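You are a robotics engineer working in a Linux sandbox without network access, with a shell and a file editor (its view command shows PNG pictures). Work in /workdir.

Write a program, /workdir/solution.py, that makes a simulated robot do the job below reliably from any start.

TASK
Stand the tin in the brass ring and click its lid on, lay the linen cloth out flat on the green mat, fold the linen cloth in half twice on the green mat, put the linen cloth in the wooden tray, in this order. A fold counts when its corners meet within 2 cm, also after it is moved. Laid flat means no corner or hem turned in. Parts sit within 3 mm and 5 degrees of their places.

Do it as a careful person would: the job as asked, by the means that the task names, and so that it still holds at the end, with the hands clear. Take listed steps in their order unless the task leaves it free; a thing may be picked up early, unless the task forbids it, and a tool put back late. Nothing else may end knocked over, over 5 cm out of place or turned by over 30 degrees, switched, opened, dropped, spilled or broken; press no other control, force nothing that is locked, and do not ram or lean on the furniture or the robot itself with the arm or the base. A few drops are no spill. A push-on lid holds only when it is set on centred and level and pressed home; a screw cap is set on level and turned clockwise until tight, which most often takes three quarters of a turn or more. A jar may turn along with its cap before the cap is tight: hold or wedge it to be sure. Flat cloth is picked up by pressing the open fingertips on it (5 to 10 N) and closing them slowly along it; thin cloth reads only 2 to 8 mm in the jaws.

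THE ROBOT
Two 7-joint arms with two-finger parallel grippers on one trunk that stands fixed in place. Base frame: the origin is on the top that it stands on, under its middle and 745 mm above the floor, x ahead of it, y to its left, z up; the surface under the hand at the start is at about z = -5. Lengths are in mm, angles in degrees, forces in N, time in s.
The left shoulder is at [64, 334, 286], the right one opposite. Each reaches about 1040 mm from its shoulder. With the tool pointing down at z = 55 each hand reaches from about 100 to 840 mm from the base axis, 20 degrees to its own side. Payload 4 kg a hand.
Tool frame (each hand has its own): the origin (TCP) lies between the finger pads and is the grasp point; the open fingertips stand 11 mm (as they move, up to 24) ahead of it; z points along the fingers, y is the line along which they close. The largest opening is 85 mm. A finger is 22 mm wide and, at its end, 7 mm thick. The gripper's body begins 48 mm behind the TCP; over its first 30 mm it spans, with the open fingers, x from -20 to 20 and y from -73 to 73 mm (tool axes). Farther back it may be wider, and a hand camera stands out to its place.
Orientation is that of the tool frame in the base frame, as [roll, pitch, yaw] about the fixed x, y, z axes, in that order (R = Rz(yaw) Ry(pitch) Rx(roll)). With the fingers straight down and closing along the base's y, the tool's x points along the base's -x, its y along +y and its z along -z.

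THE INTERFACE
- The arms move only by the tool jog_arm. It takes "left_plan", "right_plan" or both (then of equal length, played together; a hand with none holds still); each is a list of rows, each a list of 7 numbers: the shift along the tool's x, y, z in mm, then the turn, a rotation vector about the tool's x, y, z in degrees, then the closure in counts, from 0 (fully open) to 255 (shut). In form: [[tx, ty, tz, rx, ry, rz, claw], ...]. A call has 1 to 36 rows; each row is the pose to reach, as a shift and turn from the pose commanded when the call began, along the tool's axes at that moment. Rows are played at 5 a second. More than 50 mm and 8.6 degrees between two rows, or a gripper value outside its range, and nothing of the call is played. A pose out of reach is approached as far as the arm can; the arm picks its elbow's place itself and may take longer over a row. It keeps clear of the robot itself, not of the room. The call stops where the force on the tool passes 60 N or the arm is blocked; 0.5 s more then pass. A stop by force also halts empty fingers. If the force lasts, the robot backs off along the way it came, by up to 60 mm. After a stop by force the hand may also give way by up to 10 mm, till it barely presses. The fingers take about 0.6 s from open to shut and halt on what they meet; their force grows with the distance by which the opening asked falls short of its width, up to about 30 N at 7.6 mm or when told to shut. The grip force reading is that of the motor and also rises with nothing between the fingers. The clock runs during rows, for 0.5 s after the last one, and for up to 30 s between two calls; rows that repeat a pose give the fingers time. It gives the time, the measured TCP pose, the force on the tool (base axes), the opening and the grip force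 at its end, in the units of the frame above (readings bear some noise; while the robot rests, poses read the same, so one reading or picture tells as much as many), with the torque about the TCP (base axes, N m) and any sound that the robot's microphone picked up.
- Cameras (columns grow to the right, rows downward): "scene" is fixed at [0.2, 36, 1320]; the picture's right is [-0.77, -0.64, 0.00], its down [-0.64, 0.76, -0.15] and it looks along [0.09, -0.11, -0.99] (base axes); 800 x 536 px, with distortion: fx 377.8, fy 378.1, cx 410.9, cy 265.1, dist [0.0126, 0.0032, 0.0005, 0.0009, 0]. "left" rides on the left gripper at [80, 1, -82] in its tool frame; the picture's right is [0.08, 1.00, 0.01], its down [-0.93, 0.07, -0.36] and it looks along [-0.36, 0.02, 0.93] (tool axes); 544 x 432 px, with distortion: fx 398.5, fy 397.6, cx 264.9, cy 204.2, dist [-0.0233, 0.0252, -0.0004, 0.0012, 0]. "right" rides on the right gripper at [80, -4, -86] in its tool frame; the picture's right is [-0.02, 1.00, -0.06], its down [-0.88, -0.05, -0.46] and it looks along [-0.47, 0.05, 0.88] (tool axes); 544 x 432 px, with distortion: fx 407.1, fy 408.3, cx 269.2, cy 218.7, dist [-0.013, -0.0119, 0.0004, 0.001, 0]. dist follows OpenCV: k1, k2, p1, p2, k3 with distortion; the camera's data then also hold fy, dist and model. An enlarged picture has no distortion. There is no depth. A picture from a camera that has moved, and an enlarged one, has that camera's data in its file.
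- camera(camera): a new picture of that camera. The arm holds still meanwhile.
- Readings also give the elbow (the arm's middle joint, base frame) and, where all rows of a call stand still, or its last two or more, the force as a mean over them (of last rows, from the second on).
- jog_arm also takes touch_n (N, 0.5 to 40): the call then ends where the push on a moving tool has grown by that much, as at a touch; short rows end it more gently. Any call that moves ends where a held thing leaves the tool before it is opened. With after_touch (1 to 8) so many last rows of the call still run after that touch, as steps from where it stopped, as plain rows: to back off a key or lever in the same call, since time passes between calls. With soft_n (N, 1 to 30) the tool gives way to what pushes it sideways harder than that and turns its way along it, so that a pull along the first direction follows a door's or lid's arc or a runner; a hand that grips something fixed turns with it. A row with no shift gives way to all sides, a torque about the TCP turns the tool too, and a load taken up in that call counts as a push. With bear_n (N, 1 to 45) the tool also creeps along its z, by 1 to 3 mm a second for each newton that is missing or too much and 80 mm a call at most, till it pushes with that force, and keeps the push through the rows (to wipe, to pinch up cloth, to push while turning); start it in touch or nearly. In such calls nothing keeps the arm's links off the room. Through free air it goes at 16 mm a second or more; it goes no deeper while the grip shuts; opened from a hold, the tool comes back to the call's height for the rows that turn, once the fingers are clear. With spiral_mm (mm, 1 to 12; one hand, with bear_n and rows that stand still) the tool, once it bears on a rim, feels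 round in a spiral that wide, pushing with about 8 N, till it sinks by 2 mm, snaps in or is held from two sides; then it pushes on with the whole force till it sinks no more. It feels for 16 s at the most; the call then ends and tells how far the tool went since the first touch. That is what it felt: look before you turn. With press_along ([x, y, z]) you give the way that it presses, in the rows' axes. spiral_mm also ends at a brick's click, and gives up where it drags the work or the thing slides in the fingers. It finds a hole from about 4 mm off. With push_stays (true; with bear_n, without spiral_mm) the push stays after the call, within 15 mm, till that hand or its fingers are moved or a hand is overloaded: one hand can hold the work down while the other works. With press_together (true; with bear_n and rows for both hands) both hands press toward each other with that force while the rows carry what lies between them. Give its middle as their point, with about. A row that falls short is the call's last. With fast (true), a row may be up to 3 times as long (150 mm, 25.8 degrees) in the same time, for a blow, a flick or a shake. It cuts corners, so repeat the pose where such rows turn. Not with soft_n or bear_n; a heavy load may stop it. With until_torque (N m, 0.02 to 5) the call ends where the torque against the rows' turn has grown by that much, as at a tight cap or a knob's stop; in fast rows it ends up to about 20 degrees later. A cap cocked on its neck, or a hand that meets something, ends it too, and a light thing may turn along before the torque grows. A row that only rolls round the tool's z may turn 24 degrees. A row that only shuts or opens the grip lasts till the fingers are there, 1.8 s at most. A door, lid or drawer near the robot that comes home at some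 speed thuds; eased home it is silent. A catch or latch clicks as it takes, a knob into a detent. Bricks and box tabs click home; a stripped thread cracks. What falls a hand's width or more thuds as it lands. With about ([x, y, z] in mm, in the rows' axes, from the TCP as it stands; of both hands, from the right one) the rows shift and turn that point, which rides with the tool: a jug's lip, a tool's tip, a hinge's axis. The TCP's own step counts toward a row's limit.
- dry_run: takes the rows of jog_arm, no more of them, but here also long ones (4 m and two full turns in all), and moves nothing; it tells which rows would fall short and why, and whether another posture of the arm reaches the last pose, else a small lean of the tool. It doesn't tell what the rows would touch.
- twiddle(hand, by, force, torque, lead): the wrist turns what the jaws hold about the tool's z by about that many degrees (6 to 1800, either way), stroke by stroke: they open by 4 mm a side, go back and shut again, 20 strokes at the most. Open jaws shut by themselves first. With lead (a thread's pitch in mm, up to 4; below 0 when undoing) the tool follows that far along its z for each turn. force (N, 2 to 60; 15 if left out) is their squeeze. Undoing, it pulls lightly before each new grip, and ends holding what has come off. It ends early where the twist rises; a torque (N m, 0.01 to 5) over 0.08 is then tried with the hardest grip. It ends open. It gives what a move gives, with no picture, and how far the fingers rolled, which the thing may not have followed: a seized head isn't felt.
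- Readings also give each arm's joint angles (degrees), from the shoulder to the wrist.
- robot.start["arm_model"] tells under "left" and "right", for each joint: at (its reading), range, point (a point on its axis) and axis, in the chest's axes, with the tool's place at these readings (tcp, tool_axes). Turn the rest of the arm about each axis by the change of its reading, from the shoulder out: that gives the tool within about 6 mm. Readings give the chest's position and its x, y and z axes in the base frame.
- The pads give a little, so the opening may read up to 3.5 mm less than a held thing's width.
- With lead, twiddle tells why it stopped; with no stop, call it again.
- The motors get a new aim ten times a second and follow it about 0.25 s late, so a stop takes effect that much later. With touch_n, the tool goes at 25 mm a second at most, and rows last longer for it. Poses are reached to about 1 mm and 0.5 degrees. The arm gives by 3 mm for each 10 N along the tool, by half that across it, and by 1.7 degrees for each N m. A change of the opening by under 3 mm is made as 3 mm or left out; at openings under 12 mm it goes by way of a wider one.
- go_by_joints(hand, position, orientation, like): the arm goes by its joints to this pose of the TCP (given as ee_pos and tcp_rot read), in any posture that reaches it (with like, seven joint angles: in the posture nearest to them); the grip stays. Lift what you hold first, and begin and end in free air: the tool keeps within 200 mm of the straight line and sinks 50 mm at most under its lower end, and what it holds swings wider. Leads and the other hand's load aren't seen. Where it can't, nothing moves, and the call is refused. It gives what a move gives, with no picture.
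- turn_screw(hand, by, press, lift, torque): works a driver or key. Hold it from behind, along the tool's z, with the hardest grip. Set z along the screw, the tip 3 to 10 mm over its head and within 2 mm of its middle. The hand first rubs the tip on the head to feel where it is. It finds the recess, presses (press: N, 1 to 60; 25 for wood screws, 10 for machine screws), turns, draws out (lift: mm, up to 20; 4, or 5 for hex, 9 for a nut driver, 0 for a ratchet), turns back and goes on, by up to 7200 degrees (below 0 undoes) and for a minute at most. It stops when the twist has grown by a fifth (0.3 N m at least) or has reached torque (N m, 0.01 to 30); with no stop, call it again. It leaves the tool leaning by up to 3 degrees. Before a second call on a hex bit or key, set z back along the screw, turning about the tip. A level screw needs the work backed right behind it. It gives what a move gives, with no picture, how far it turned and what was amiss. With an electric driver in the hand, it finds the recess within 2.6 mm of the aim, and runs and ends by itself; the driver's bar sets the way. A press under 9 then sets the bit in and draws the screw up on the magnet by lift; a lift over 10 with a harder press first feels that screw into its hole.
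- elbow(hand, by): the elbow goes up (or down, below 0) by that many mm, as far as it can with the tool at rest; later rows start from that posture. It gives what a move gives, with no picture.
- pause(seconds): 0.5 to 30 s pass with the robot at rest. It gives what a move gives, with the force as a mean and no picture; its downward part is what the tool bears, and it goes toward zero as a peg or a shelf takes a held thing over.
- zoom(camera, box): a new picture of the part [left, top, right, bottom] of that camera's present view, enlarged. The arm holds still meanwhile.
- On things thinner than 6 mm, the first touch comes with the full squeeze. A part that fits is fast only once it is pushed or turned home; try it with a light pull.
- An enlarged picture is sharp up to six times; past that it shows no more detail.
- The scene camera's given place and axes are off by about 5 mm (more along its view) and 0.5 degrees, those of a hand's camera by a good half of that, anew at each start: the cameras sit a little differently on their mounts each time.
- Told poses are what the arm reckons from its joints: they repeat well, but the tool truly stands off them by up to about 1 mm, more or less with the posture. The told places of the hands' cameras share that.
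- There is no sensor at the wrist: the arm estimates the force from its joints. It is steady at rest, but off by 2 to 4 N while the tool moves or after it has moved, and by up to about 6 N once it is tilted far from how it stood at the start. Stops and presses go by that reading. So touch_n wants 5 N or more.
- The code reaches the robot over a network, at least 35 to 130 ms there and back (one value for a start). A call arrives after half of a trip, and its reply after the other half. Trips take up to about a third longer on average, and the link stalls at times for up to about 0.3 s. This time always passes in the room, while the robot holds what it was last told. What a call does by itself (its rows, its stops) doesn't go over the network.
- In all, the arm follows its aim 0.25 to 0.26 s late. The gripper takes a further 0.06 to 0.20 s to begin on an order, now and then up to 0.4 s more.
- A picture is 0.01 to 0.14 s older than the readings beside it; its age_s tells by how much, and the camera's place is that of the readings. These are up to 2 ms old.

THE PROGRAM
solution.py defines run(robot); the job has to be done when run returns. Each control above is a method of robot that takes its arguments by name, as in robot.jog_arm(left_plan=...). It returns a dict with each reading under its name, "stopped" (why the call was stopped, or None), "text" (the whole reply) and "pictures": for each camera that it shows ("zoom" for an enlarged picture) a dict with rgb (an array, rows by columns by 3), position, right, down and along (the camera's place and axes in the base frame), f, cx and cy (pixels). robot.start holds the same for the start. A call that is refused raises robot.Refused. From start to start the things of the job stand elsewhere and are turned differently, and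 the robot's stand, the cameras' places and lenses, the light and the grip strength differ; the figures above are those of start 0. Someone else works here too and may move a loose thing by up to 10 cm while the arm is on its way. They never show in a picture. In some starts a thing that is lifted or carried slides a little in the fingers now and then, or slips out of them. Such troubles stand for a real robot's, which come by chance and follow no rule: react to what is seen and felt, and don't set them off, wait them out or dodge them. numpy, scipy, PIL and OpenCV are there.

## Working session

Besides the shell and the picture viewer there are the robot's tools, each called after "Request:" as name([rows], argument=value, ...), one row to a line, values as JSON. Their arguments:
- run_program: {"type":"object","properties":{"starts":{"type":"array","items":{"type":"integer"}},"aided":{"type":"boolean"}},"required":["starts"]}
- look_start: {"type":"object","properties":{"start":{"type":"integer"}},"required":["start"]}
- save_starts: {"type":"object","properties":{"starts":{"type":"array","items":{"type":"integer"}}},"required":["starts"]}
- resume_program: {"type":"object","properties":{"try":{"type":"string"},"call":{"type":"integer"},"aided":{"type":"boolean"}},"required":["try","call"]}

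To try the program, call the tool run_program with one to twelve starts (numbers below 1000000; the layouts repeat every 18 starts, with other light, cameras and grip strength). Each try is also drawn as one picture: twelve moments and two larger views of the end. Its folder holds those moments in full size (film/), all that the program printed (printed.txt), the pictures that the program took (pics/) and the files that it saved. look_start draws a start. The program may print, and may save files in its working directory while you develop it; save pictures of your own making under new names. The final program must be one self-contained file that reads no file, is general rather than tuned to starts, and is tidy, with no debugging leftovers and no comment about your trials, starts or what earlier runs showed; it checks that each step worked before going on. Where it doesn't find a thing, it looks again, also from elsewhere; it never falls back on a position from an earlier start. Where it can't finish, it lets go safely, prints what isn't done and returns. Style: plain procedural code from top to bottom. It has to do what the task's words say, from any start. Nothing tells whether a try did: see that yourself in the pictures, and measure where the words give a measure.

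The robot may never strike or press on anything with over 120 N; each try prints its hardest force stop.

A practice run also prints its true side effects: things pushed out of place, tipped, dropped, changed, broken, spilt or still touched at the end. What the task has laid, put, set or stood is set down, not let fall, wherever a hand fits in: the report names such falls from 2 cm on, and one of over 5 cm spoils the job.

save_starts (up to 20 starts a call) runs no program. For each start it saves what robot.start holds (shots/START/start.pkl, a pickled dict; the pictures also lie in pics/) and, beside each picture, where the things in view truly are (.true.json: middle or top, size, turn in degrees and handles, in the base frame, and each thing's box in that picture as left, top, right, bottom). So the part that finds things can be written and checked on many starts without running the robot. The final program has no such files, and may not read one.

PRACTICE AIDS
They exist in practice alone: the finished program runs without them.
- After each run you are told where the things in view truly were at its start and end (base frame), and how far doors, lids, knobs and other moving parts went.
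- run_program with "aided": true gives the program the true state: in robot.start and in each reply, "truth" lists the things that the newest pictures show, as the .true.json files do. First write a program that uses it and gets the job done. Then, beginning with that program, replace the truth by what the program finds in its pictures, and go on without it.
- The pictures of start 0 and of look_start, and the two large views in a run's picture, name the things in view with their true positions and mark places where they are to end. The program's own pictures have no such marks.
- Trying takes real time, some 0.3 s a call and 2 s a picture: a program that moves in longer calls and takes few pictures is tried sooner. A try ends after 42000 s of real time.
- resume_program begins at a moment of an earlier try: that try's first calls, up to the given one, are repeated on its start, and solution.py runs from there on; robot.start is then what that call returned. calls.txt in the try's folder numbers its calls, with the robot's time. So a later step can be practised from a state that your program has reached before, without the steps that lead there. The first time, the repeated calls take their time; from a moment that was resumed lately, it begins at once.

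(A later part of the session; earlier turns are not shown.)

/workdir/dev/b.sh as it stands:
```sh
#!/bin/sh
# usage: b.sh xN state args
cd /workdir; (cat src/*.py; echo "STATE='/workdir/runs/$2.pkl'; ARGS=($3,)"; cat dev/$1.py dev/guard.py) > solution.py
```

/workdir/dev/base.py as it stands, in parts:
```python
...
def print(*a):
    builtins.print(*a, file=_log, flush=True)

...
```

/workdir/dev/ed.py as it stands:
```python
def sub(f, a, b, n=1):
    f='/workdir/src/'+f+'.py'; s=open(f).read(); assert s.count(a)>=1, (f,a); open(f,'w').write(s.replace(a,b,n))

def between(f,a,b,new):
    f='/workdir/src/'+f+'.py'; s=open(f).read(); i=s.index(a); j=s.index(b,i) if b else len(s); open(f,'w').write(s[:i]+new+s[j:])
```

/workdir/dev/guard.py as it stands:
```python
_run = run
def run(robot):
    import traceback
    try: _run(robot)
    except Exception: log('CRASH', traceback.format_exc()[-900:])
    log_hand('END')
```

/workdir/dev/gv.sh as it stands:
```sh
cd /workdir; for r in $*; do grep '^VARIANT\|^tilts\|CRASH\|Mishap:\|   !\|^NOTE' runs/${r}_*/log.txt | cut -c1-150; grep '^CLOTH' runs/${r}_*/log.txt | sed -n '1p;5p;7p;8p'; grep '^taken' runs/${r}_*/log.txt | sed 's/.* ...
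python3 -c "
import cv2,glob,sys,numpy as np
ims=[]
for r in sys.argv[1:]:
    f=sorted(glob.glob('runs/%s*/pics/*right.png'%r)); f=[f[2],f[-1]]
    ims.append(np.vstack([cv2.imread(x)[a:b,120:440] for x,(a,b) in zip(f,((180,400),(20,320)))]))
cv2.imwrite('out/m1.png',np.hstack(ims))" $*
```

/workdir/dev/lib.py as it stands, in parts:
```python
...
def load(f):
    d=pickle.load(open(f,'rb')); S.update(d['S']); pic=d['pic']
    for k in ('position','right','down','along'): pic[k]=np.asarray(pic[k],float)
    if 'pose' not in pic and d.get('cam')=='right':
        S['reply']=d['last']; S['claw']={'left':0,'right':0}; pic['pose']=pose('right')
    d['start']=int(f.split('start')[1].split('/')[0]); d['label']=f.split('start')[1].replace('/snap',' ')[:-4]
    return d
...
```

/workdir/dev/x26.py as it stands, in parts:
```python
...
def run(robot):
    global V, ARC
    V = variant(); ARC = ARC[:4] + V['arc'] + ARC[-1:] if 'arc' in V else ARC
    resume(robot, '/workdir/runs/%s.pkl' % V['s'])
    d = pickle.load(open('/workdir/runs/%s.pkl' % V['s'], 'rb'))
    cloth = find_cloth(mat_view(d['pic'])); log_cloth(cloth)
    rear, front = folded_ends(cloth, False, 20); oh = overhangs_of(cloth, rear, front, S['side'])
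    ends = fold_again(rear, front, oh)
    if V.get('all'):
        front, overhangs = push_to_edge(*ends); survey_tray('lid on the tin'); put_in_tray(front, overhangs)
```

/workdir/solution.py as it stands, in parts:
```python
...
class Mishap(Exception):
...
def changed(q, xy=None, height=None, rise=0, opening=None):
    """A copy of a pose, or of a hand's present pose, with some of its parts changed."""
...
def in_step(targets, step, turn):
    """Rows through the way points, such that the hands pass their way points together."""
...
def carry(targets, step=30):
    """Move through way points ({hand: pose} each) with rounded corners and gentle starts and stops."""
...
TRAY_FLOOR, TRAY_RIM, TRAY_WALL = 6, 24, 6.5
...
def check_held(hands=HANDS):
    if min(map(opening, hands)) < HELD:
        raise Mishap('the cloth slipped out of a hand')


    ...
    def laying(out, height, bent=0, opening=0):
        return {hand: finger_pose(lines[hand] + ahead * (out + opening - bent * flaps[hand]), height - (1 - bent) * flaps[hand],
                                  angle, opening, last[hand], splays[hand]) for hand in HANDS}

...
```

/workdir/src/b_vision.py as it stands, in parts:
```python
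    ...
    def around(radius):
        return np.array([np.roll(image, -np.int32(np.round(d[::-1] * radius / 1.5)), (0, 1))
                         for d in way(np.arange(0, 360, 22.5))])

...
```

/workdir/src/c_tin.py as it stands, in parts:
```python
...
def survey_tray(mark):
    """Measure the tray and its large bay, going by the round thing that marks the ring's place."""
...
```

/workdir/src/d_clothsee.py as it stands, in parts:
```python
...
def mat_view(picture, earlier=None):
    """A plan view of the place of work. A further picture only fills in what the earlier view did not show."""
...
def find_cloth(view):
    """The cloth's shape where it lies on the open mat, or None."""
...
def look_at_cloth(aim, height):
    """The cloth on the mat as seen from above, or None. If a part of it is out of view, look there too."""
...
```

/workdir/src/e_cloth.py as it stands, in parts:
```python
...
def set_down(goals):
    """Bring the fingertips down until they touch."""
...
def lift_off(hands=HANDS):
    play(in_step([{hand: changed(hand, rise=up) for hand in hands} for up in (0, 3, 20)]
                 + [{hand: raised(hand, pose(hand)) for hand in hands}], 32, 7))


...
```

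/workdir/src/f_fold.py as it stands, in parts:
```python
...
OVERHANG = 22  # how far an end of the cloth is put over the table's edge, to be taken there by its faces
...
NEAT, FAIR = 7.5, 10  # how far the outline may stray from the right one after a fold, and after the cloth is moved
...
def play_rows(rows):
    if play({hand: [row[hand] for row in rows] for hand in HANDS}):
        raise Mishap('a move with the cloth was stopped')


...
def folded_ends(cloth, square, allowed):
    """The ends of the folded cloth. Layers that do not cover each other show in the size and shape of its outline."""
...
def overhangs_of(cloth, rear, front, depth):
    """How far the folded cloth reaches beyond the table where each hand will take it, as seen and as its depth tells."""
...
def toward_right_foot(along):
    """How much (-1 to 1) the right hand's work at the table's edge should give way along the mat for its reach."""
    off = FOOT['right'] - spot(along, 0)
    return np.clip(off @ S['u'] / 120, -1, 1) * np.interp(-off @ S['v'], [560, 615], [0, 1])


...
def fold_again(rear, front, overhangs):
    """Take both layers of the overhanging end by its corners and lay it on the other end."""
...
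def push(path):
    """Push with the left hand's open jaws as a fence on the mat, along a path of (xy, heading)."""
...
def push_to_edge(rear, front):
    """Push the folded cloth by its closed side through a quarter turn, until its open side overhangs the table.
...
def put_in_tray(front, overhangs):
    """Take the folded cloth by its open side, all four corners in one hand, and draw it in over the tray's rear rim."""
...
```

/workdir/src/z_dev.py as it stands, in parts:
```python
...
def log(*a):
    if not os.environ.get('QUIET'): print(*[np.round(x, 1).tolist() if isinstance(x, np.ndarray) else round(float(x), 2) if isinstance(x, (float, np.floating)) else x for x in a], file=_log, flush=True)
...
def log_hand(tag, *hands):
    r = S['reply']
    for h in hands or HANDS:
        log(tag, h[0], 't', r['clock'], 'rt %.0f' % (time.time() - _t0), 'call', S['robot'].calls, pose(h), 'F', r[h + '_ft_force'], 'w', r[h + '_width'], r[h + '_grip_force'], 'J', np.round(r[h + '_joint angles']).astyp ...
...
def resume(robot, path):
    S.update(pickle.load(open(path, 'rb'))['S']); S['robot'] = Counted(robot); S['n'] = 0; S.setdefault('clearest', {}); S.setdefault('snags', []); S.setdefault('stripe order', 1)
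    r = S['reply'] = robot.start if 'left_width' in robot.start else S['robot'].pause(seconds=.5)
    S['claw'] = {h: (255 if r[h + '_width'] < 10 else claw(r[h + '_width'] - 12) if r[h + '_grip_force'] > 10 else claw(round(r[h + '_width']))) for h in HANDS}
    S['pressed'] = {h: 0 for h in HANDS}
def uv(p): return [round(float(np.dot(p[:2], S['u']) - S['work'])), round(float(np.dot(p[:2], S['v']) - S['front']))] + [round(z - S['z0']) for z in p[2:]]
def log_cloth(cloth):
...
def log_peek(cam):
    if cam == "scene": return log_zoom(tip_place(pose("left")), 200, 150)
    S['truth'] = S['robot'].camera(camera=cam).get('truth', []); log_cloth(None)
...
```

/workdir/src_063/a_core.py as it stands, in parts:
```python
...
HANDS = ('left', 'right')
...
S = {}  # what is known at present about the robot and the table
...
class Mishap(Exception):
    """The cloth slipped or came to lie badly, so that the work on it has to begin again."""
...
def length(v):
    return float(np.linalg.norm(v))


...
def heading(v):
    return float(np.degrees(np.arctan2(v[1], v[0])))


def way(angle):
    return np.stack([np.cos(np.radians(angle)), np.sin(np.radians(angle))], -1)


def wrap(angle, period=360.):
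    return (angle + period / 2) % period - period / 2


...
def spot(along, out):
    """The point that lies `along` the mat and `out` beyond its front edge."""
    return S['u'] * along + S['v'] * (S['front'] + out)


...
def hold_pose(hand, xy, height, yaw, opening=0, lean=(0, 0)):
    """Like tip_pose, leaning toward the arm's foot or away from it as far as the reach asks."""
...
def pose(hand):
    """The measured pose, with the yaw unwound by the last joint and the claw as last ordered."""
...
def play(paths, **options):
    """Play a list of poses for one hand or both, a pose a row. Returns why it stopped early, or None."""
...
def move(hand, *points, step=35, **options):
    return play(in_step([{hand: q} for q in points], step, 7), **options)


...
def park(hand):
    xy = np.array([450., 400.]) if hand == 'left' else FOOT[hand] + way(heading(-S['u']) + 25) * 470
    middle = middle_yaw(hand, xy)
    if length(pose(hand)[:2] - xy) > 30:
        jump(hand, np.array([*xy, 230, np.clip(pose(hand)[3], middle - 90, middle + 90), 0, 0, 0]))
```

Request:
resume_program(try="071_start147", call=385, aided=true)

```text
start 147: the program ran to its end; ended at 1083 s after 56 calls; force stops 0; side effects: none; picture: runs/074_start147/film.png
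truly, at the start (base frame, mm): wooden tray middle [683.0, -161.0, 8.0], turned 149.0 degrees; wax tin middle [672.0, -189.0, 17.0], turned 149.0 degrees; tin lid middle [604.0, -136.0, 8.0], turned 149.0 degrees; linen cloth middle [493.0, -361.0, 17.0], its own corners [[508.0, -340.0, -4.0], [500.0, -236.0, 10.0], [395.0, -400.0, -4.0], [558.0, -458.0, -4.0]], 27% lying open; green mat top [123.0, -26.0, -4.0], turned 145.0 degrees; wooden tray top [650.0, -141.0, 2.0], turned 149.0 degrees; letter i block middle [726.0, -385.0, 7.0], turned 137.0 degrees; wooden reglet middle [724.0, -490.0, 5.0], turned 164.0 degrees
truly, at the end (base frame, mm): wooden tray middle [683.0, -161.0, 8.0], turned 149.0 degrees; wax tin middle [764.0, -234.0, 17.0], turned 150.0 degrees; tin lid middle [764.0, -234.0, 29.0], turned 147.0 degrees; linen cloth middle [310.0, 156.0, -1.0], its own corners [[261.0, 250.0, 4.0], [255.0, 253.0, -3.0], [253.0, 253.0, -4.0], [259.0, 248.0, 4.0]], 26% lying open; green mat top [123.0, -26.0, -4.0], turned 145.0 degrees; wooden tray top [650.0, -141.0, 2.0], turned 149.0 degrees
```

```bash
cd /workdir/dev && sh gv.sh 073 074
```

```text
VARIANT {'s': '063_start161/snap36', 'all': 1}
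NOTE excess [2.0, -1.0] wavy 2 blunt 3 gap 8
tilts {'left': 45, 'right': 14} {'left': np.float64(40.834863341228754), 'right': np.float64(-5.521789588267971)}
NOTE excess [1.0, -2.0, -0.0, 1.0] wavy 2 blunt 4 gap 12
   ! 841.6 {'stopped': 'stopped in row 4 (left hand): the held thing left the tool; the commanded pose is now the measured one'}
NOTE excess [-2.0, 4.0] wavy 3 blunt 3 gap 11
NOTE excess [-2.0, 4.0] wavy 2 blunt 4 gap 13
tilts {'left': 53, 'right': 13} {'right': np.float64(-16.0), 'left': np.float64(43.0)}
CRASH Traceback (most recent call last):
<run_path>.Mishap: not all corners came into the jaws
CLOTH 0.49 top 11 [[12, -296, 1], [9, -297, 1], [-5, 28, -23], [0, 33, -19]]
CLOTH 0.49 top 27 [[12, -295, 1], [9, -297, 1], [-8, 28, 21], [-5, 32, 27]]
CLOTH 0.25 top 37 [[13, -293, 6], [8, -299, 1], [5, -262, 30], [8, -262, 37]]
CLOTH 0.26 top 16 [[13, -296, 1], [8, -299, 1], [4, -298, 5], [14, -306, 5]]
F [-1.0, -0.8, 5.3] w 2.0 31.0  F [2.4, 3.2, -0.5] w 11.6 27.0  F [-1.9, 0.7, 5.9] w 2.0 30.7  F [0.8, 2.5, 3.0] w 5.9 10.7  
VARIANT {'s': '063_start147/snap52', 'all': 1}
NOTE excess [-2.0, -0.0] wavy 3 blunt 4 gap 7
tilts {'left': 60, 'right': 12} {'left': 14, 'right': 0}
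NOTE excess [-2.0, -5.0, 1.0, 7.0] wavy 2 blunt 4 gap 12
NOTE excess [2.0, 0.0] wavy 6 blunt 6 gap 12
NOTE excess [2.0, 1.0] wavy 6 blunt 8 gap 12
NOTE excess [3.0, 3.0] wavy 8 blunt 10 gap 12
CRASH Traceback (most recent call last):
<run_path>.Mishap: the folded cloth's corners do not meet
CLOTH 0.5 top 14 [[105, 31, 0], [104, -296, 1], [102, -301, 0], [100, 36, 0]]
CLOTH 0.47 top 18 [[103, 27, 9], [104, -296, 1], [102, -301, 0], [97, 32, 11]]
CLOTH 0.25 top 27 [[106, -276, 20], [103, -298, 6], [106, -300, 0], [102, -276, 26]]
CLOTH 0.25 top 17 [[106, -294, 8], [106, -300, 1], [106, -301, 0], [103, -295, 9]]
F [-1.4, 0.6, 5.6] w 2.3 40.1  F [-0.3, -0.5, 0.6] w 1.9 39.6  
```

View /workdir/out/m1.png

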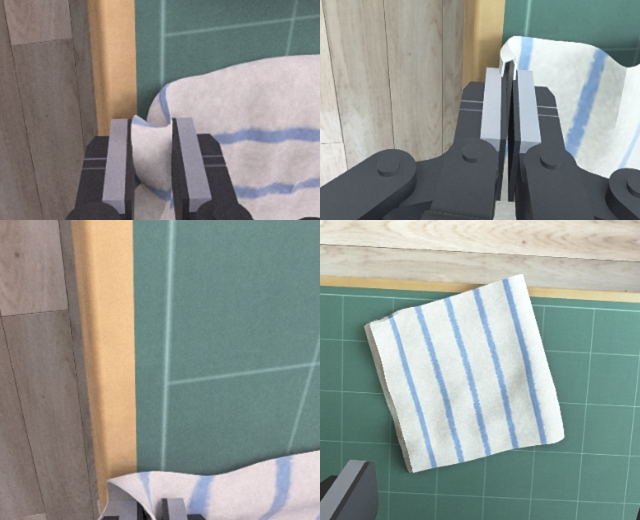

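```bash
cd /workdir && for r in 073 074; do sed -n '/^FOLD2/,$p' runs/${r}_*/log.txt | grep '^CLOTH\|^pushed\|^overh\|^taken\|!' | sed 's/rt [0-9]* //; s/np.float64//g; s/ J .*//' | cut -c1-150 | uniq; done; python3 -c "
import cv2,glob,numpy as np
rows=[]
for r,s in (('074',[-6,-5,-4,-2]),('073',[-7,-6,-3,-1])):
    f=sorted(glob.glob('runs/%s*/pics/*.png'%r)); print([f[k][-13:] for k in s])
    rows.append(np.hstack([cv2.resize(cv2.imread(f[k]),None,fx=.7,fy=.7,interpolation=cv2.INTER_AREA) for k in s]))
cv2.imwrite('out/m1.png',np.vstack(rows))"
```

```text
CLOTH 0.26 top 16 [[13, -296, 1], [8, -299, 1], [4, -298, 5], [14, -306, 5]]
pushed -1.9 l t 840.2 call 26 [459.6, 52.0, 6.3, 12.4, -0.2, -0.1, 0.0] F [-4.9, -1.2, 8.5] w 86.5 2.8
CLOTH 0.24 top 18 [[111, 20, 1], [115, 15, 1], [114, 13, 5], [120, 22, 5]]
   ! 841.6 {'stopped': 'stopped in row 4 (left hand): the held thing left the tool; the commanded pose is now the measured one'}
CLOTH 0.26 top 16 [[110, 25, 0], [114, 21, 0], [114, 19, 4], [120, 28, 4]]
overhangs {'left': (23.1), 'right': (15.8)} [17.5, 13.0] [27.1, 18.6]
pushed -2.1 l t 865.8 call 37 [471.6, 34.4, 6.8, 12.7, -0.0, 0.0, 0.0] F [-3.8, -0.4, 5.4] w 85.1 1.1
CLOTH 0.25 top 16 [[112, 30, -8], [115, 25, -8], [115, 25, 3], [121, 34, -2]]
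CLOTH 0.25 top 16 [[111, 29, -10], [115, 25, -8], [114, 27, 2], [120, 34, -4]]
overhangs {'left': (30.1), 'right': (23.3)} [21.0, 20.0] [34.1, 26.6]
CLOTH 0.25 top 25 [[111, 28, 18], [114, 23, 15], [113, 25, 19], [118, 30, 25]]
CLOTH 0.25 top 25 [[110, 28, 18], [114, 23, 15], [112, 24, 19], [118, 30, 25]]
taken l t 904.5 call 53 [622.6, 153.3, 15.0, 124.6, -30.6, -56.7, 255.0] F [-1.9, 0.7, 5.9] w 2.0 30.7
taken r t 904.5 call 53 [624.0, -5.3, 24.6, 101.0, -16.0, 12.6, 255.0] F [0.8, 2.5, 3.0] w 5.9 10.7
CLOTH 0.24 top 29 [[102, 35, 19], [109, 27, 13], [77, 38, 28], [105, 40, 25]]
CLOTH 0.25 top 29 [[102, 35, 19], [109, 27, 13], [77, 38, 28], [105, 40, 25]]
CLOTH 0.25 top 17 [[106, -294, 8], [106, -300, 1], [106, -301, 0], [103, -295, 9]]
pushed -2.0 l t 1019.8 call 28 [258.0, 121.0, 6.4, 54.8, -0.0, 0.0, 0.0] F [-1.5, -1.0, 5.6] w 85.1 1.3
CLOTH 0.2 top 41 [[219, -32, 8], [224, -34, 1], [226, -35, 0], [219, -36, 9]]
CLOTH 0.26 top 18 [[218, -32, 8], [224, -33, 1], [226, -34, 0], [218, -35, 8]]
overhangs {'left': (-28.6), 'right': (3.2)} [34.5, 32.5] [-32.6, -0.8]
pushed -2.1 l t 1045.8 call 39 [264.3, 95.9, 6.5, 55.0, 0.0, -0.1, 0.0] F [-1.4, -2.8, 6.7] w 85.1 1.1
CLOTH 0.23 top 36 [[219, -32, 7], [224, -33, 1], [227, -35, 0], [218, -35, 8]]
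CLOTH 0.26 top 17 [[218, -32, 8], [224, -33, 1], [227, -35, 0], [218, -35, 8]]
overhangs {'left': (-26.3), 'right': (12.0)} [21.0, 37.5] [-30.3, 8.0]
pushed -1.9 l t 1072.0 call 50 [268.1, 95.4, 6.7, 55.0, 0.0, -0.1, 0.0] F [-1.7, -2.3, 5.6] w 85.1 1.2
CLOTH 0.23 top 36 [[218, -33, 8], [225, -34, 1], [226, -35, 0], [218, -35, 8]]
CLOTH 0.26 top 17 [[218, -33, 8], [225, -34, 1], [226, -35, 0], [219, -36, 8]]
['/469_left.png', '474_right.png', '/480_left.png', '/492_left.png']
['/407_left.png', '412_right.png', '/422_left.png', '/425_left.png']
```

View /workdir/out/m1.png

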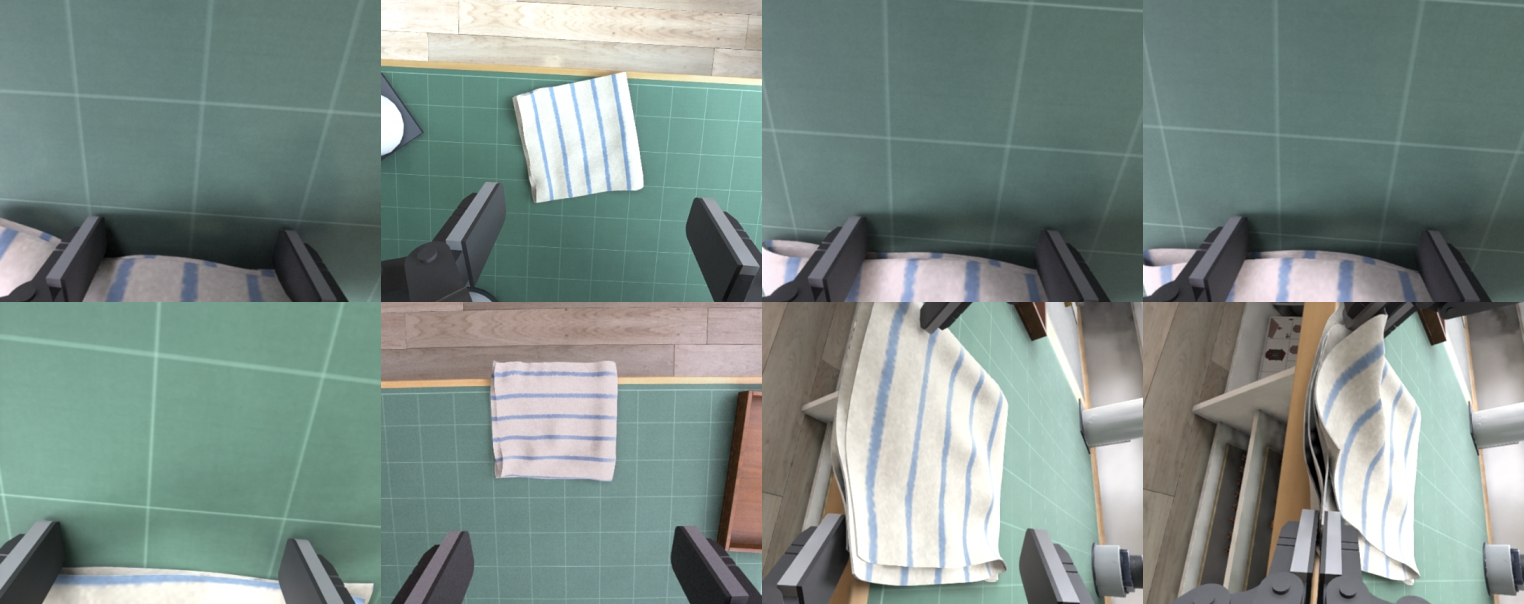

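```bash
cd /workdir/dev && for f in x1[0-9].py x2[0-4].py; do echo "$f: $(grep -h '^def ' $f | sed 's/def //; s/(.*//' | tr '\n' ' ')"; done; grep -l 'does not lie at the table' ../runs/*/log.txt | tr '\n' ' '; for r in ../runs/05[2-5]* ../runs/063*; do echo -n "$(basename $r | sed 's/_start/\//') "; grep -A1 '^pushed' $r/log.txt | grep CLOTH | awk '{printf "t%s ", $4}'; echo -n '| '; done
```

```text
x10.py: corners run 
x11.py: state fold2 run 
x12.py: state feel_edge fold1 run 
x13.py: state scoop_pose fold2 run 
x14.py: state fold1 run 
x15.py: state front_finger fold2 run 
x16.py: state finger_pose rows to_tray run 
x17.py: state side_view to_tray run 
x18.py: run 
x19.py: close_up stroke press_on run 
x20.py: tc close_up press_on run 
x21.py: tc close_up stroke run 
x22.py: tc close_up stroke press_long run 
x23.py: tc close_up strip run 
x24.py: run 
../runs/049_start73/log.txt ../runs/049_start76/log.txt ../runs/049_start80/log.txt ../runs/049_start88/log.txt ../runs/052_start92/log.txt ../runs/052_start93/log.txt ../runs/055_start132/log.txt ../runs/055_start142/log.txt ../runs/063_start147/log.txt 052/101 t13 | 052/102 t18 | 052/107 t20 | 052/90 | 052/91 t14 | 052/92 | 052/93 t22 | 052/94 t16 | 052/95 t22 | 052/96 t20 t18 | 052/97 t20 | 052/99 t20 | 053/108 | 053/110 | 053/111 | 053/114 t19 | 053/116 | 053/118 | 053/120 | 053/121 t27 t26 | 053/122 t19 | 053/123 t15 | 053/124 t29 t25 | 053/125 | 054/122 | 055/126 | 055/128 | 055/129 | 055/132 t29 t27 t25 t32 | 055/133 t29 t26 | 055/134 | 055/136 t31 | 055/138 | 055/140 | 055/141 | 055/142 t23 t22 t34 | 055/143 | 063/144 t22 t21 | 063/145 | 063/146 t15 | 063/147 | 063/148 | 063/150 t19 | 063/151 t26 t26 | 063/153 t24 t25 | 063/155 t16 | 063/158 t14 | 063/160 t16 | 063/161 t32 t32 | 
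```

```bash
cd /workdir/dev && cat x10.py x18.py | cut -c1-190; grep -l 'STATE' ../runs/0[2-4]*/solution.py | while read f; do if tail -60 $f | grep -q '^def corners()\|^def corners(' ; then echo $f; fi; done; grep -n 'snap' ../runs/074*/log.txt | head -3; sed -n '406,409p' ../runs/074*/calls.txt
```

```text
def corners():
    S['truth'] = S['robot'].camera(camera='left').get('truth', [])
    return (np.array(truth('linen cloth')['own_corners'])[:, :2] - S['m']) @ S['ef'][0]
def run(robot):
    resume(robot, STATE)
    P = np.array(truth('linen cloth')['own_corners'])[:, :2]; P = P[np.argsort(P @ S['u'])]
    a, b = P[:2].mean(0), P[2:].mean(0); e = unit(b - a); m = (a + b) / 2; f = way(heading(e) - 90); h = 'left'
    S['m'], S['ef'] = m, np.array([e, f]); last = (np.array(truth('linen cloth')['own_corners'])[:, :2] - m) @ e
    jump(h, tip_pose(m, 60, heading(f), 48))
    for at, W, W1, press, lean in ARGS:
        q = tip_pose(m + e * at - f * 20, 0, heading(f), W, -f * lean)
        move(h, changed(q, rise=30), changed(q, rise=8)); touch_down(h, q); base = pose(h)
        rows = [changed(base, rise=tip_ahead(w) - tip_ahead(W) - press, opening=w) for w in (W, *np.linspace(W, W1, 6), W1)]
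        play({h: rows}); r = S['reply']; now = corners()
        log((at, W, W1, press, lean), 'Fz', r['left_ft_force'][2], 'T %.2f' % (np.array(r['left_torque'][:2]) @ f), 'w', r['left_width'], 'moved top+,top-,low-,low+', (now - last).round()); 
        play({h: rows[::-1]}); now = corners(); log('     back', (now - last).round()); last = now
        move(h, changed(base, rise=5), changed(base, rise=30))
def run(robot):
    resume(robot, STATE)
    c = four_sides(find_cloth(pickle.load(open(STATE, 'rb'))['pic'], spot(S['work'], -175)))[0]; S['side'] = side_lengths(c).mean()
    fold_flat(c)
../runs/035_start39/solution.py
1:VARIANT {'s': '063_start147/snap52', 'all': 1}
20:  snap 1 cloth call 20 t 991.6
21:  snap 2 cloth call 22 t 993.7
406 993.7 s go_by_joints
407 993.8 s camera
408 998.8 s go_by_joints
409 1002.7 s go_by_joints
```

```bash
cd /workdir/dev && cat > x27.py <<'E'
def variant():
    n = len([d for d in os.listdir('/workdir/runs') if d[:3].isdigit() and int(d[:3]) >= ARGS[0] and os.path.exists('/workdir/runs/%s/film.png' % d)])
    log('VARIANT', ARGS[1 + n]); return ARGS[1 + n]
def run(robot):
    V = variant()
    resume(robot, '/workdir/runs/%s.pkl' % V['s'])
    d = pickle.load(open('/workdir/runs/%s.pkl' % V['s'], 'rb'))
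    cloth = find_cloth(mat_view(d['pic'])); log_cloth(cloth)
    rear, front = folded_ends(cloth, True, 20)
    middle, width = (rear + front).mean(0) / 2, np.mean([length(left - right) for left, right in (rear, front)])
    first, last = heading(S['u']) + wrap(heading(front[0] - rear[0]) + 90 - heading(S['u'])), heading(S['u']) - 90
    goal = spot(middle @ S['u'] + 60, S['table edge'] + OVERHANG - width / 2)
    def at(t, height=0):
        angle = first + (last - first) * min(1, t * 1.3)
        return hold_pose('left', middle + (goal - middle) * t + way(angle) * V['ahead'], height, angle, 85)
    park('right'); set_down({'left': at(0)})
    level = pose('left')[2] - at(0)[2]; log_hand('level %.1f' % level, 'left'); level -= V['press']
    move('left', *(at(t, level) for t in np.linspace(0, 1, 30)), step=9)
    log_hand('pushed', 'left'); log_peek('left'); log('goal', uv(goal + (S['u'] + S['v']) * width / 2))
    lift_off(['left'])
    cloth = look_at_cloth(goal, 380); rear, front = folded_ends(cloth, False, 20); overhangs_of(cloth, rear, front, S['side'] / 2)
E
grep -n 'snap' ../runs/073*/log.txt | sed -n 2,3p
sh b.sh x27 x "75, dict(s='074_start147/snap02',ahead=35,press=1), dict(s='073_start161/snap01',ahead=35,press=1)"
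```

```text
20:  snap 1 cloth call 20 t 813.2
27:  snap 2 cloth call 32 t 851.1
```

Request:
resume_program(try="074_start147", call=407, aided=true)

```text
start 147: the program ran to its end; ended at 1024 s after 12 calls; force stops 0; side effects: none; picture: runs/075_start147/film.png
truly, at the start (base frame, mm): wooden tray middle [683.0, -161.0, 8.0], turned 149.0 degrees; wax tin middle [672.0, -189.0, 17.0], turned 149.0 degrees; tin lid middle [604.0, -136.0, 8.0], turned 149.0 degrees; linen cloth middle [493.0, -361.0, 17.0], its own corners [[508.0, -340.0, -4.0], [500.0, -236.0, 10.0], [395.0, -400.0, -4.0], [558.0, -458.0, -4.0]], 27% lying open; green mat top [123.0, -26.0, -4.0], turned 145.0 degrees; wooden tray top [650.0, -141.0, 2.0], turned 149.0 degrees; letter i block middle [726.0, -385.0, 7.0], turned 137.0 degrees; wooden reglet middle [724.0, -490.0, 5.0], turned 164.0 degrees
truly, at the end (base frame, mm): wooden tray middle [683.0, -161.0, 8.0], turned 149.0 degrees; wax tin middle [764.0, -234.0, 17.0], turned 150.0 degrees; tin lid middle [764.0, -234.0, 29.0], turned 147.0 degrees; linen cloth middle [360.0, 163.0, -2.0], its own corners [[346.0, 268.0, -3.0], [343.0, 271.0, -10.0], [338.0, 269.0, -16.0], [344.0, 266.0, -1.0]], 26% lying open; green mat top [123.0, -26.0, -4.0], turned 145.0 degrees; wooden tray top [650.0, -141.0, 2.0], turned 149.0 degrees
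```

```bash
cd /workdir && grep -v 'snap\|^END' runs/075*/log.txt | sed 's/rt [0-9]* //; s/np.float64//g; s/ J .*//' | cut -c1-150 | uniq
```

```text
CLOTH 0.25 top 17 [[106, -294, 8], [106, -300, 1], [106, -301, 0], [103, -295, 9]]
   seen [165.0, 159.0, 166.0, 169.0] skew -5 0 wavy 2.2 blunt 3.6 hidden 0 [[110, -135], [109, -302], [-53, -305], [-64, -135]]
NOTE excess [-1.0, -6.0, 2.0, 6.0] wavy 2 blunt 4 gap 12
level 2.6 l t 1006.5 call 4 [283.1, 6.5, 9.3, 145.6, -0.2, 0.0, 0.0] F [1.5, 0.7, 3.1] w 85.1 0.4
pushed l t 1013.1 call 5 [380.3, 188.3, 9.0, 54.7, 0.0, -0.1, 0.0] F [1.6, -1.1, 4.1] w 85.5 0.8
CLOTH 0.26 top 15 [[159, 30, 4], [163, 32, -4], [166, 27, -12], [159, 28, 5]]
goal [169, 34]
CLOTH 0.26 top 14 [[159, 30, 1], [163, 31, -6], [166, 27, -12], [159, 28, 3]]
   seen [126.0, 167.0, 132.0, 166.0] skew 2 -1 wavy 1.6 blunt 2.9 hidden 169 [[167, -4], [170, -130], [1, -140], [0, -4]]
NOTE excess [1.0, -0.0] wavy 2 blunt 3 gap 16
overhangs {'left': (29.9), 'right': (18.8)} [41.0, 21.5] [25.9, 16.2]
```

```bash
cd /workdir/dev && cat > e23.py <<'E'
from ed import sub, between
between('f_fold', "def push(path):", "def put_in_tray(", '''def slide_to_edge(rear, front):
    """Slide the folded cloth under the left hand's open fingertips through a quarter turn, until its open side overhangs.

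    Returns the corners at the mat's edge and how far the cloth overhangs at each.
    """
    half, middle, last = S['side'] / 2, (rear + front).mean(0) / 2, heading(S['u']) - 90
    first = last + 90 + wrap(heading(front[0] - rear[0]) - last)
    along = middle @ S['u'] + 40 - 60 * min(toward_right_foot(front[1] @ S['u']), 0)
    goal = spot(along, S['table edge'] + OVERHANG - half / 2)

    def at(t, height=0):
        angle = first + (last - first) * min(1, 1.3 * t)
        return hold_pose('left', middle + (goal - middle) * t + way(angle) * 30, height, angle, 85)

    for _ in range(3):
        park('right')
        set_down({'left': at(0)})
        level = pose('left')[2] - at(0)[2] - 1
        if move('left', *(at(t, level) for t in np.linspace(0, 1, 20)), step=9):
            break
        log_hand('pushed %.1f' % level, 'left')
        lift_off(['left'])
        cloth = look_at_cloth(goal, 380)
        rear, front = folded_ends(cloth, False, FAIR)
        overhangs = overhangs_of(cloth, rear, front, half)
        if np.abs(overhangs - OVERHANG).max() < 8:
            return front, overhangs
        first = last + wrap(heading(rear[0] - rear[1]) - 90 - last)
        middle = rear.mean(0) + way(first) * half / 2
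    raise Mishap('the folded cloth could not be slid to the table\\'s edge')


''')
sub('f_fold', "push_to_edge(*fold_again", "slide_to_edge(*fold_again")
sub('f_fold', "    around, shutting = ([dict(zip(HANDS, both)) for both in zip(plans['left'][k], plans['right'][k])] for k in (0, 1))\n",
 "    around = [dict(zip(HANDS, both)) for both in zip(plans['left'][0], plans['right'][0])]\n")
sub('f_fold', "    play_rows(shutting)\n", "    if play({'left': plans['left'][1], 'right': [around[-1]['right']] * 10 + plans['right'][1]}):\n        raise Mishap('the jaws were stopped at the table\\'s edge')\n")
E
python3 e23.py; sed -i 's/push_to_edge/slide_to_edge/' x26.py; cat > x27.py <<'E'
def variant():
    n = len([d for d in os.listdir('/workdir/runs') if d[:3].isdigit() and int(d[:3]) >= ARGS[0] and os.path.exists('/workdir/runs/%s/film.png' % d)])
    log('VARIANT', ARGS[1 + n]); return ARGS[1 + n]
def run(robot):
    V = variant()
    resume(robot, '/workdir/runs/%s.pkl' % V['s'])
    d = pickle.load(open('/workdir/runs/%s.pkl' % V['s'], 'rb'))
    cloth = find_cloth(mat_view(d['pic'])); log_cloth(cloth)
    ends = folded_ends(cloth, V['two'], 20)
    if not V['two']: ends = fold_again(*ends, overhangs_of(cloth, *ends, S['side']))
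    front, overhangs = slide_to_edge(*ends); survey_tray('lid on the tin'); put_in_tray(front, overhangs)
E
sh b.sh x27 x "76, dict(s='074_start147/snap02',two=1), dict(s='063_start161/snap36',two=0)"
cat > lv.sh <<'E'
cd /workdir; for r in $*; do grep '^CLOTH\|^pushed\|^overh\|^taken\|!\|^NOTE\|^tilts\|Mishap:\|CRASH\|^FOLD\|^TRAY' runs/${r}_*/log.txt | sed 's/ t [0-9.]* rt.*\] F/ F/; s/np.float64//g; s/ J .*//; s/\(\.[0-9]\)[0-9]*/\1/g' | cut -c1-130 | uniq; echo; done
E
```

```text
(no output)
```

Request:
resume_program(try="074_start147", call=407, aided=true)

```text
start 147: the program ran to its end; ended at 1087 s after 37 calls; force stops 0; side effects: none; picture: runs/076_start147/film.png
truly, at the start (base frame, mm): wooden tray middle [683.0, -161.0, 8.0], turned 149.0 degrees; wax tin middle [672.0, -189.0, 17.0], turned 149.0 degrees; tin lid middle [604.0, -136.0, 8.0], turned 149.0 degrees; linen cloth middle [493.0, -361.0, 17.0], its own corners [[508.0, -340.0, -4.0], [500.0, -236.0, 10.0], [395.0, -400.0, -4.0], [558.0, -458.0, -4.0]], 27% lying open; green mat top [123.0, -26.0, -4.0], turned 145.0 degrees; wooden tray top [650.0, -141.0, 2.0], turned 149.0 degrees; letter i block middle [726.0, -385.0, 7.0], turned 137.0 degrees; wooden reglet middle [724.0, -490.0, 5.0], turned 164.0 degrees
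truly, at the end (base frame, mm): wooden tray middle [683.0, -161.0, 8.0], turned 149.0 degrees; wax tin middle [764.0, -234.0, 17.0], turned 150.0 degrees; tin lid middle [764.0, -234.0, 29.0], turned 147.0 degrees; linen cloth middle [654.0, -132.0, 5.0], its own corners [[636.0, -26.0, 7.0], [635.0, -20.0, 3.0], [632.0, -19.0, 2.0], [635.0, -29.0, 8.0]], 25% lying open; green mat top [123.0, -26.0, -4.0], turned 145.0 degrees; wooden tray top [650.0, -141.0, 2.0], turned 149.0 degrees; letter i block middle [726.0, -385.0, 7.0], turned 137.0 degrees; star block middle [781.0, -446.0, 7.0], turned 145.0 degrees; wooden reglet middle [724.0, -490.0, 5.0], turned 164.0 degrees
```

Request:
resume_program(try="073_start161", call=318, aided=true)

```text
start 161: the program ran to its end; ended at 933 s after 64 calls; force stops 0; side effects: none; picture: runs/077_start161/film.png
truly, at the start (base frame, mm): wooden tray middle [558.0, -339.0, 8.0], turned 97.0 degrees; wax tin middle [530.0, -347.0, 16.0], turned 97.0 degrees; tin lid middle [529.0, -266.0, 8.0], turned 97.0 degrees; linen cloth middle [250.0, -366.0, 13.0], its own corners [[288.0, -373.0, -3.0], [365.0, -292.0, 9.0], [125.0, -330.0, -3.0], [171.0, -448.0, -3.0]], 29% lying open; wooden tray top [553.0, -303.0, 2.0], turned 97.0 degrees; letter i block middle [409.0, -547.0, 8.0], turned 110.0 degrees; metal furniture bar middle [311.0, -607.0, 6.0], turned 95.0 degrees; star block middle [501.0, -634.0, 8.0], turned 142.0 degrees; wooden reglet middle [385.0, -665.0, 6.0], turned 86.0 degrees; letter b block middle [437.0, -705.0, 7.0], turned 108.0 degrees; spring quoin middle [230.0, -630.0, 12.0], turned 75.0 degrees
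truly, at the end (base frame, mm): wooden tray middle [564.0, -335.0, 8.0], turned 95.0 degrees; wax tin middle [554.0, -439.0, 16.0], turned 95.0 degrees; tin lid middle [554.0, -439.0, 27.0], turned 95.0 degrees; linen cloth middle [566.0, -300.0, 4.0], its own corners [[643.0, -222.0, 3.0], [640.0, -219.0, 2.0], [645.0, -226.0, 10.0], [644.0, -214.0, 6.0]], 26% lying open; green mat top [240.0, 153.0, -4.0], turned 102.0 degrees; wooden tray top [561.0, -298.0, 2.0], turned 95.0 degrees; letter i block middle [409.0, -547.0, 8.0], turned 110.0 degrees; star block middle [501.0, -634.0, 8.0], turned 142.0 degrees; metal furniture bar middle [311.0, -607.0, 6.0], turned 95.0 degrees; wooden reglet middle [385.0, -665.0, 6.0], turned 86.0 degrees
```

```bash
cd /workdir/dev && sh lv.sh 076 077; cd ..; python3 -c "
import cv2,glob,numpy as np
rows=[]
for r in ('076','077'):
    f=sorted(glob.glob('runs/%s*/pics/*.png'%r)); s=[-6,-5,-3,-1]; print([f[k][-13:] for k in s])
    rows.append(np.hstack([cv2.resize(cv2.imread(f[k]),(380,302),interpolation=cv2.INTER_AREA) for k in s]))
cv2.imwrite('out/m1.png',np.vstack(rows))"
```

```text
CLOTH 0.2 top 17 [[106, -294, 8], [106, -300, 1], [106, -301, 0], [103, -295, 9]]
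NOTE excess [-1.0, -6.0, 2.0, 6.0] wavy 2 blunt 4 gap 12
pushed 1.7 l F [0.2, -0.6, 3.8] w 85.1 1.4
CLOTH 0.2 top 14 [[140, 30, 1], [144, 31, -6], [148, 26, -12], [141, 27, 3]]
NOTE excess [1.0, -0.0] wavy 2 blunt 3 gap 17
overhangs {'left': (22.1), 'right': (19.7)} [19.0, 22.5] [25.2, 16.8]
tilts {'left': 60, 'right': 13} {'right': 3, 'left': 17}
CLOTH 0.2 top 19 [[138, 28, 19], [144, 31, 13], [148, 28, 9], [139, 26, 19]]
CLOTH 0.2 top 19 [[138, 27, 19], [144, 31, 13], [148, 28, 9], [139, 26, 19]]
taken l F [0.1, 0.2, 5.8] w 3.0 39.5
taken r F [-3.6, 0.4, 4.1] w 3.4 39.8
CLOTH 0.2 top 33 [[137, 31, 13], [142, 32, 13], [147, 30, 11], [138, 30, 13]]
CLOTH 0.2 top 34 [[137, 31, 13], [142, 32, 13], [147, 30, 11], [138, 30, 13]]
CLOTH 0.0 top 205 [[47, -47, 203], [53, -46, 205], [57, -46, 201], [49, -48, 202]]
CLOTH 0.2 top 44 [[-250, -61, 35], [-244, -60, 36], [-240, -62, 33], [-248, -63, 34]]
TRAY
CLOTH 0.2 top 23 [[-247, -44, 11], [-243, -40, 7], [-240, -41, 6], [-248, -47, 12]]
NOTE excess [-3.0, 1.0, 1.0, -4.0] wavy 2 blunt 4 gap 12

CLOTH 0.4 top 11 [[12, -296, 1], [9, -297, 1], [-5, 28, -23], [0, 33, -19]]
NOTE excess [2.0, -1.0] wavy 2 blunt 3 gap 8
overhangs {'left': (28.1), 'right': (22.3)} [22.0, 19.0] [32.1, 25.6]
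tilts {'left': 45, 'right': 14} {'left': (40.8), 'right': (-5.5)}
CLOTH 0.5 top 24 [[12, -296, 1], [9, -297, 1], [-5, 22, 14], [1, 24, 23]]
taken l F [-1.1, -0.2, 3.4] w 2.0 31.2
taken r F [1.4, 0.6, 3.1] w 11.9 28.0
CLOTH 0.4 top 26 [[12, -294, 1], [9, -296, 1], [-9, 31, 23], [-3, 33, 26]]
CLOTH 0.2 top 37 [[13, -296, 4], [8, -299, 1], [5, -260, 34], [10, -261, 37]]
FOLD2 {'left': 10, 'right': 0}
CLOTH 0.2 top 21 [[13, -296, 1], [8, -299, 1], [5, -301, 4], [14, -306, 4]]
NOTE excess [0.0, -2.0, 0.0, 1.0] wavy 2 blunt 4 gap 10
pushed 1.7 l F [-0.8, -2.3, 2.8] w 85.1 1.0
CLOTH 0.2 top 16 [[93, 20, 1], [95, 16, 1], [92, 19, 4], [102, 21, 4]]
NOTE excess [-0.0, 2.0] wavy 1 blunt 3 gap 10
overhangs {'left': (13.7), 'right': (20.4)} [12.5, 19.5] [14.8, 21.4]
pushed 1.7 l F [0.7, 0.5, 2.9] w 85.1 1.1
CLOTH 0.2 top 15 [[92, 22, 0], [95, 19, 0], [91, 23, 4], [100, 24, 4]]
NOTE excess [0.0, 3.0] wavy 1 blunt 3 gap 10
overhangs {'left': (16.1), 'right': (19.6)} [15.0, 18.5] [17.1, 20.7]
tilts {'left': 56, 'right': 14} {'right': (-16.0), 'left': (43.0)}
CLOTH 0.2 top 15 [[91, 21, 8], [94, 17, 6], [90, 22, 10], [100, 23, 12]]
CLOTH 0.2 top 15 [[91, 21, 9], [94, 17, 6], [90, 22, 11], [100, 23, 12]]
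taken l F [-2.2, 1.6, 9.3] w 2.3 30.8
taken r F [1.3, 4.0, 0.7] w 5.0 9.0
CLOTH 0.2 top 33 [[90, 22, 11], [92, 17, 8], [89, 24, 13], [99, 25, 13]]
CLOTH 0.0 top 204 [[-1, -53, 201], [0, -55, 196], [-2, -52, 203], [9, -52, 204]]
CLOTH 0.2 top 40 [[-245, -49, 24], [-242, -51, 19], [-245, -49, 26], [-235, -47, 26]]
TRAY
CLOTH 0.2 top 28 [[-251, -27, 7], [-247, -29, 6], [-255, -26, 14], [-243, -24, 10]]
NOTE excess [-1.0, -2.0, -14.0, 0.0] wavy 3 blunt 5 gap 13
CRASH Traceback (most recent call last):
<run_path>.Mishap: the folded cloth's corners do not meet

['487_right.png', '/488_left.png', '/491_zoom.png', '501_right.png']
['420_right.png', '/421_left.png', '/424_zoom.png', '434_right.png']
```

View /workdir/out/m1.png

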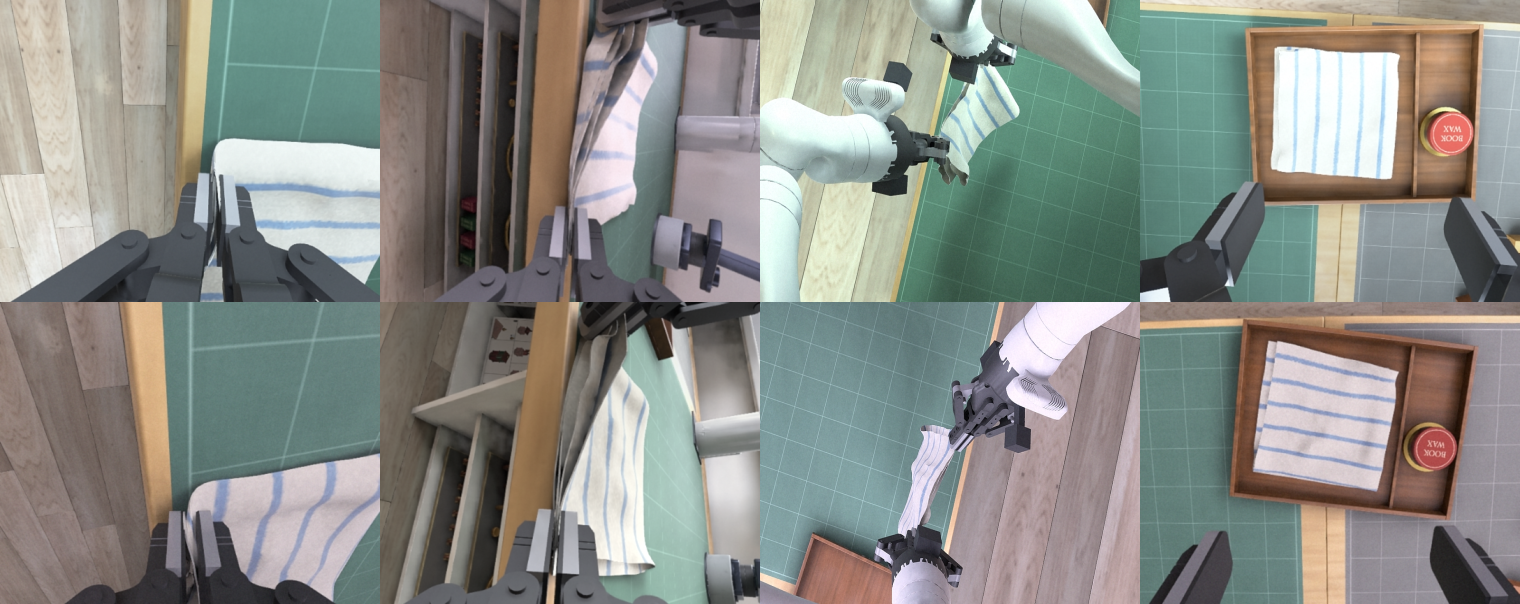

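```bash
cd /workdir/dev && cat > e24.py <<'E'
from ed import sub, between
sub('f_fold', "NEAT, FAIR = 7.5, 10  # how far the outline may stray from the right one after a fold, and after the cloth is moved",
 "NEAT, FAIR = (-9.5, 7.5), (-18, 10)  # how far the outline may be off after a fold, and after the cloth is moved")
sub('f_fold', "    if max(excess.max(), -excess.min() - 2, wavy + 2, blunt.max() + 1) > allowed:", "    if excess.min() < allowed[0] or max(excess.max(), wavy + 2, blunt.max() + 1) > allowed[1]:")
between('f_fold', "    carry([laying(rim - 22, half + 12)", "    play(in_step([{hand: changed(hand, pose(hand)[:2] + S['u'] * 45", '''    end = min(half / 2, size[1] / 2 - 35 + flaps['left'])
    carry([laying(rim - 22, half + 12), laying(rim + 15, half), laying(end - 30, 45, 1), laying(end, 25, 1),
           laying(end, TRAY_FLOOR + 6, 1)], 16)
    log_hand('in tray'); log_peek('left')
    check_held()
    play({hand: [laying(end + on * max(flaps[hand] - 18, 0), TRAY_FLOOR + up, 1, w)[hand]
                 for on, up, w in ((0, 6, 13), (0, 6, 17), (0, 8, 17), (.3, 14, 17), (.7, 20, 17), (1, 26, 17), (1, 48, 17))]
          for hand in HANDS})
''')
sub('z_dev', "LIMIT = 4000", "LIMIT = 6000")
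E
python3 e24.py; cd ..; cat src/*.py dev/guard.py > solution.py; cd dev; cat t23.py | head -20; python3 t23.py 2>&1 | tail -5; python3 -m pyflakes ../solution.py 2>/dev/null | head
```

```text
import os; os.environ['QUIET']='1'
import lib
from lib import *
F=pickle.load(open('flats.pkl','rb'))
lib.set_down=lambda g:P.update(g); P={}; lib.pose=lambda h:P[h].copy(); lib.play=lib.lift_off=lib.log_hand=lambda *a,**k:None
for f in F[::25]:
    c=None
    for n in f['ns']: d=load(f"{f['run']}/snap{n:02d}.pkl"); c=lib._fc(mat_view(d['pic'],c))
    done=[]; n=0
    while smooth(c,done): n+=1
    print(f['label'],f['open'],c['mask'].sum(),n,done,round(unevenness(c),2))
116 36 0.95 111154 4 [[6, 1], [4, 1], [2, 7], [0, 5], [2, 5], [0, 3]] 2.74
123 34 0.99 114127 0 [] 0.47
125 56 0.93 106800 2 [[2, 5], [0, 5], [2, 7], [6, 3], [6, 1]] 2.5
132 73 0.95 111899 7 [[4, 1], [0, 3], [6, 1], [2, 7], [6, 3], 'square', 'square', 'square'] 3.02
142 61 0.94 108270 6 [[0, 3], [6, 3], [2, 5], [4, 1], [0, 5], [4, 7], [2, 7]] 2.38
```

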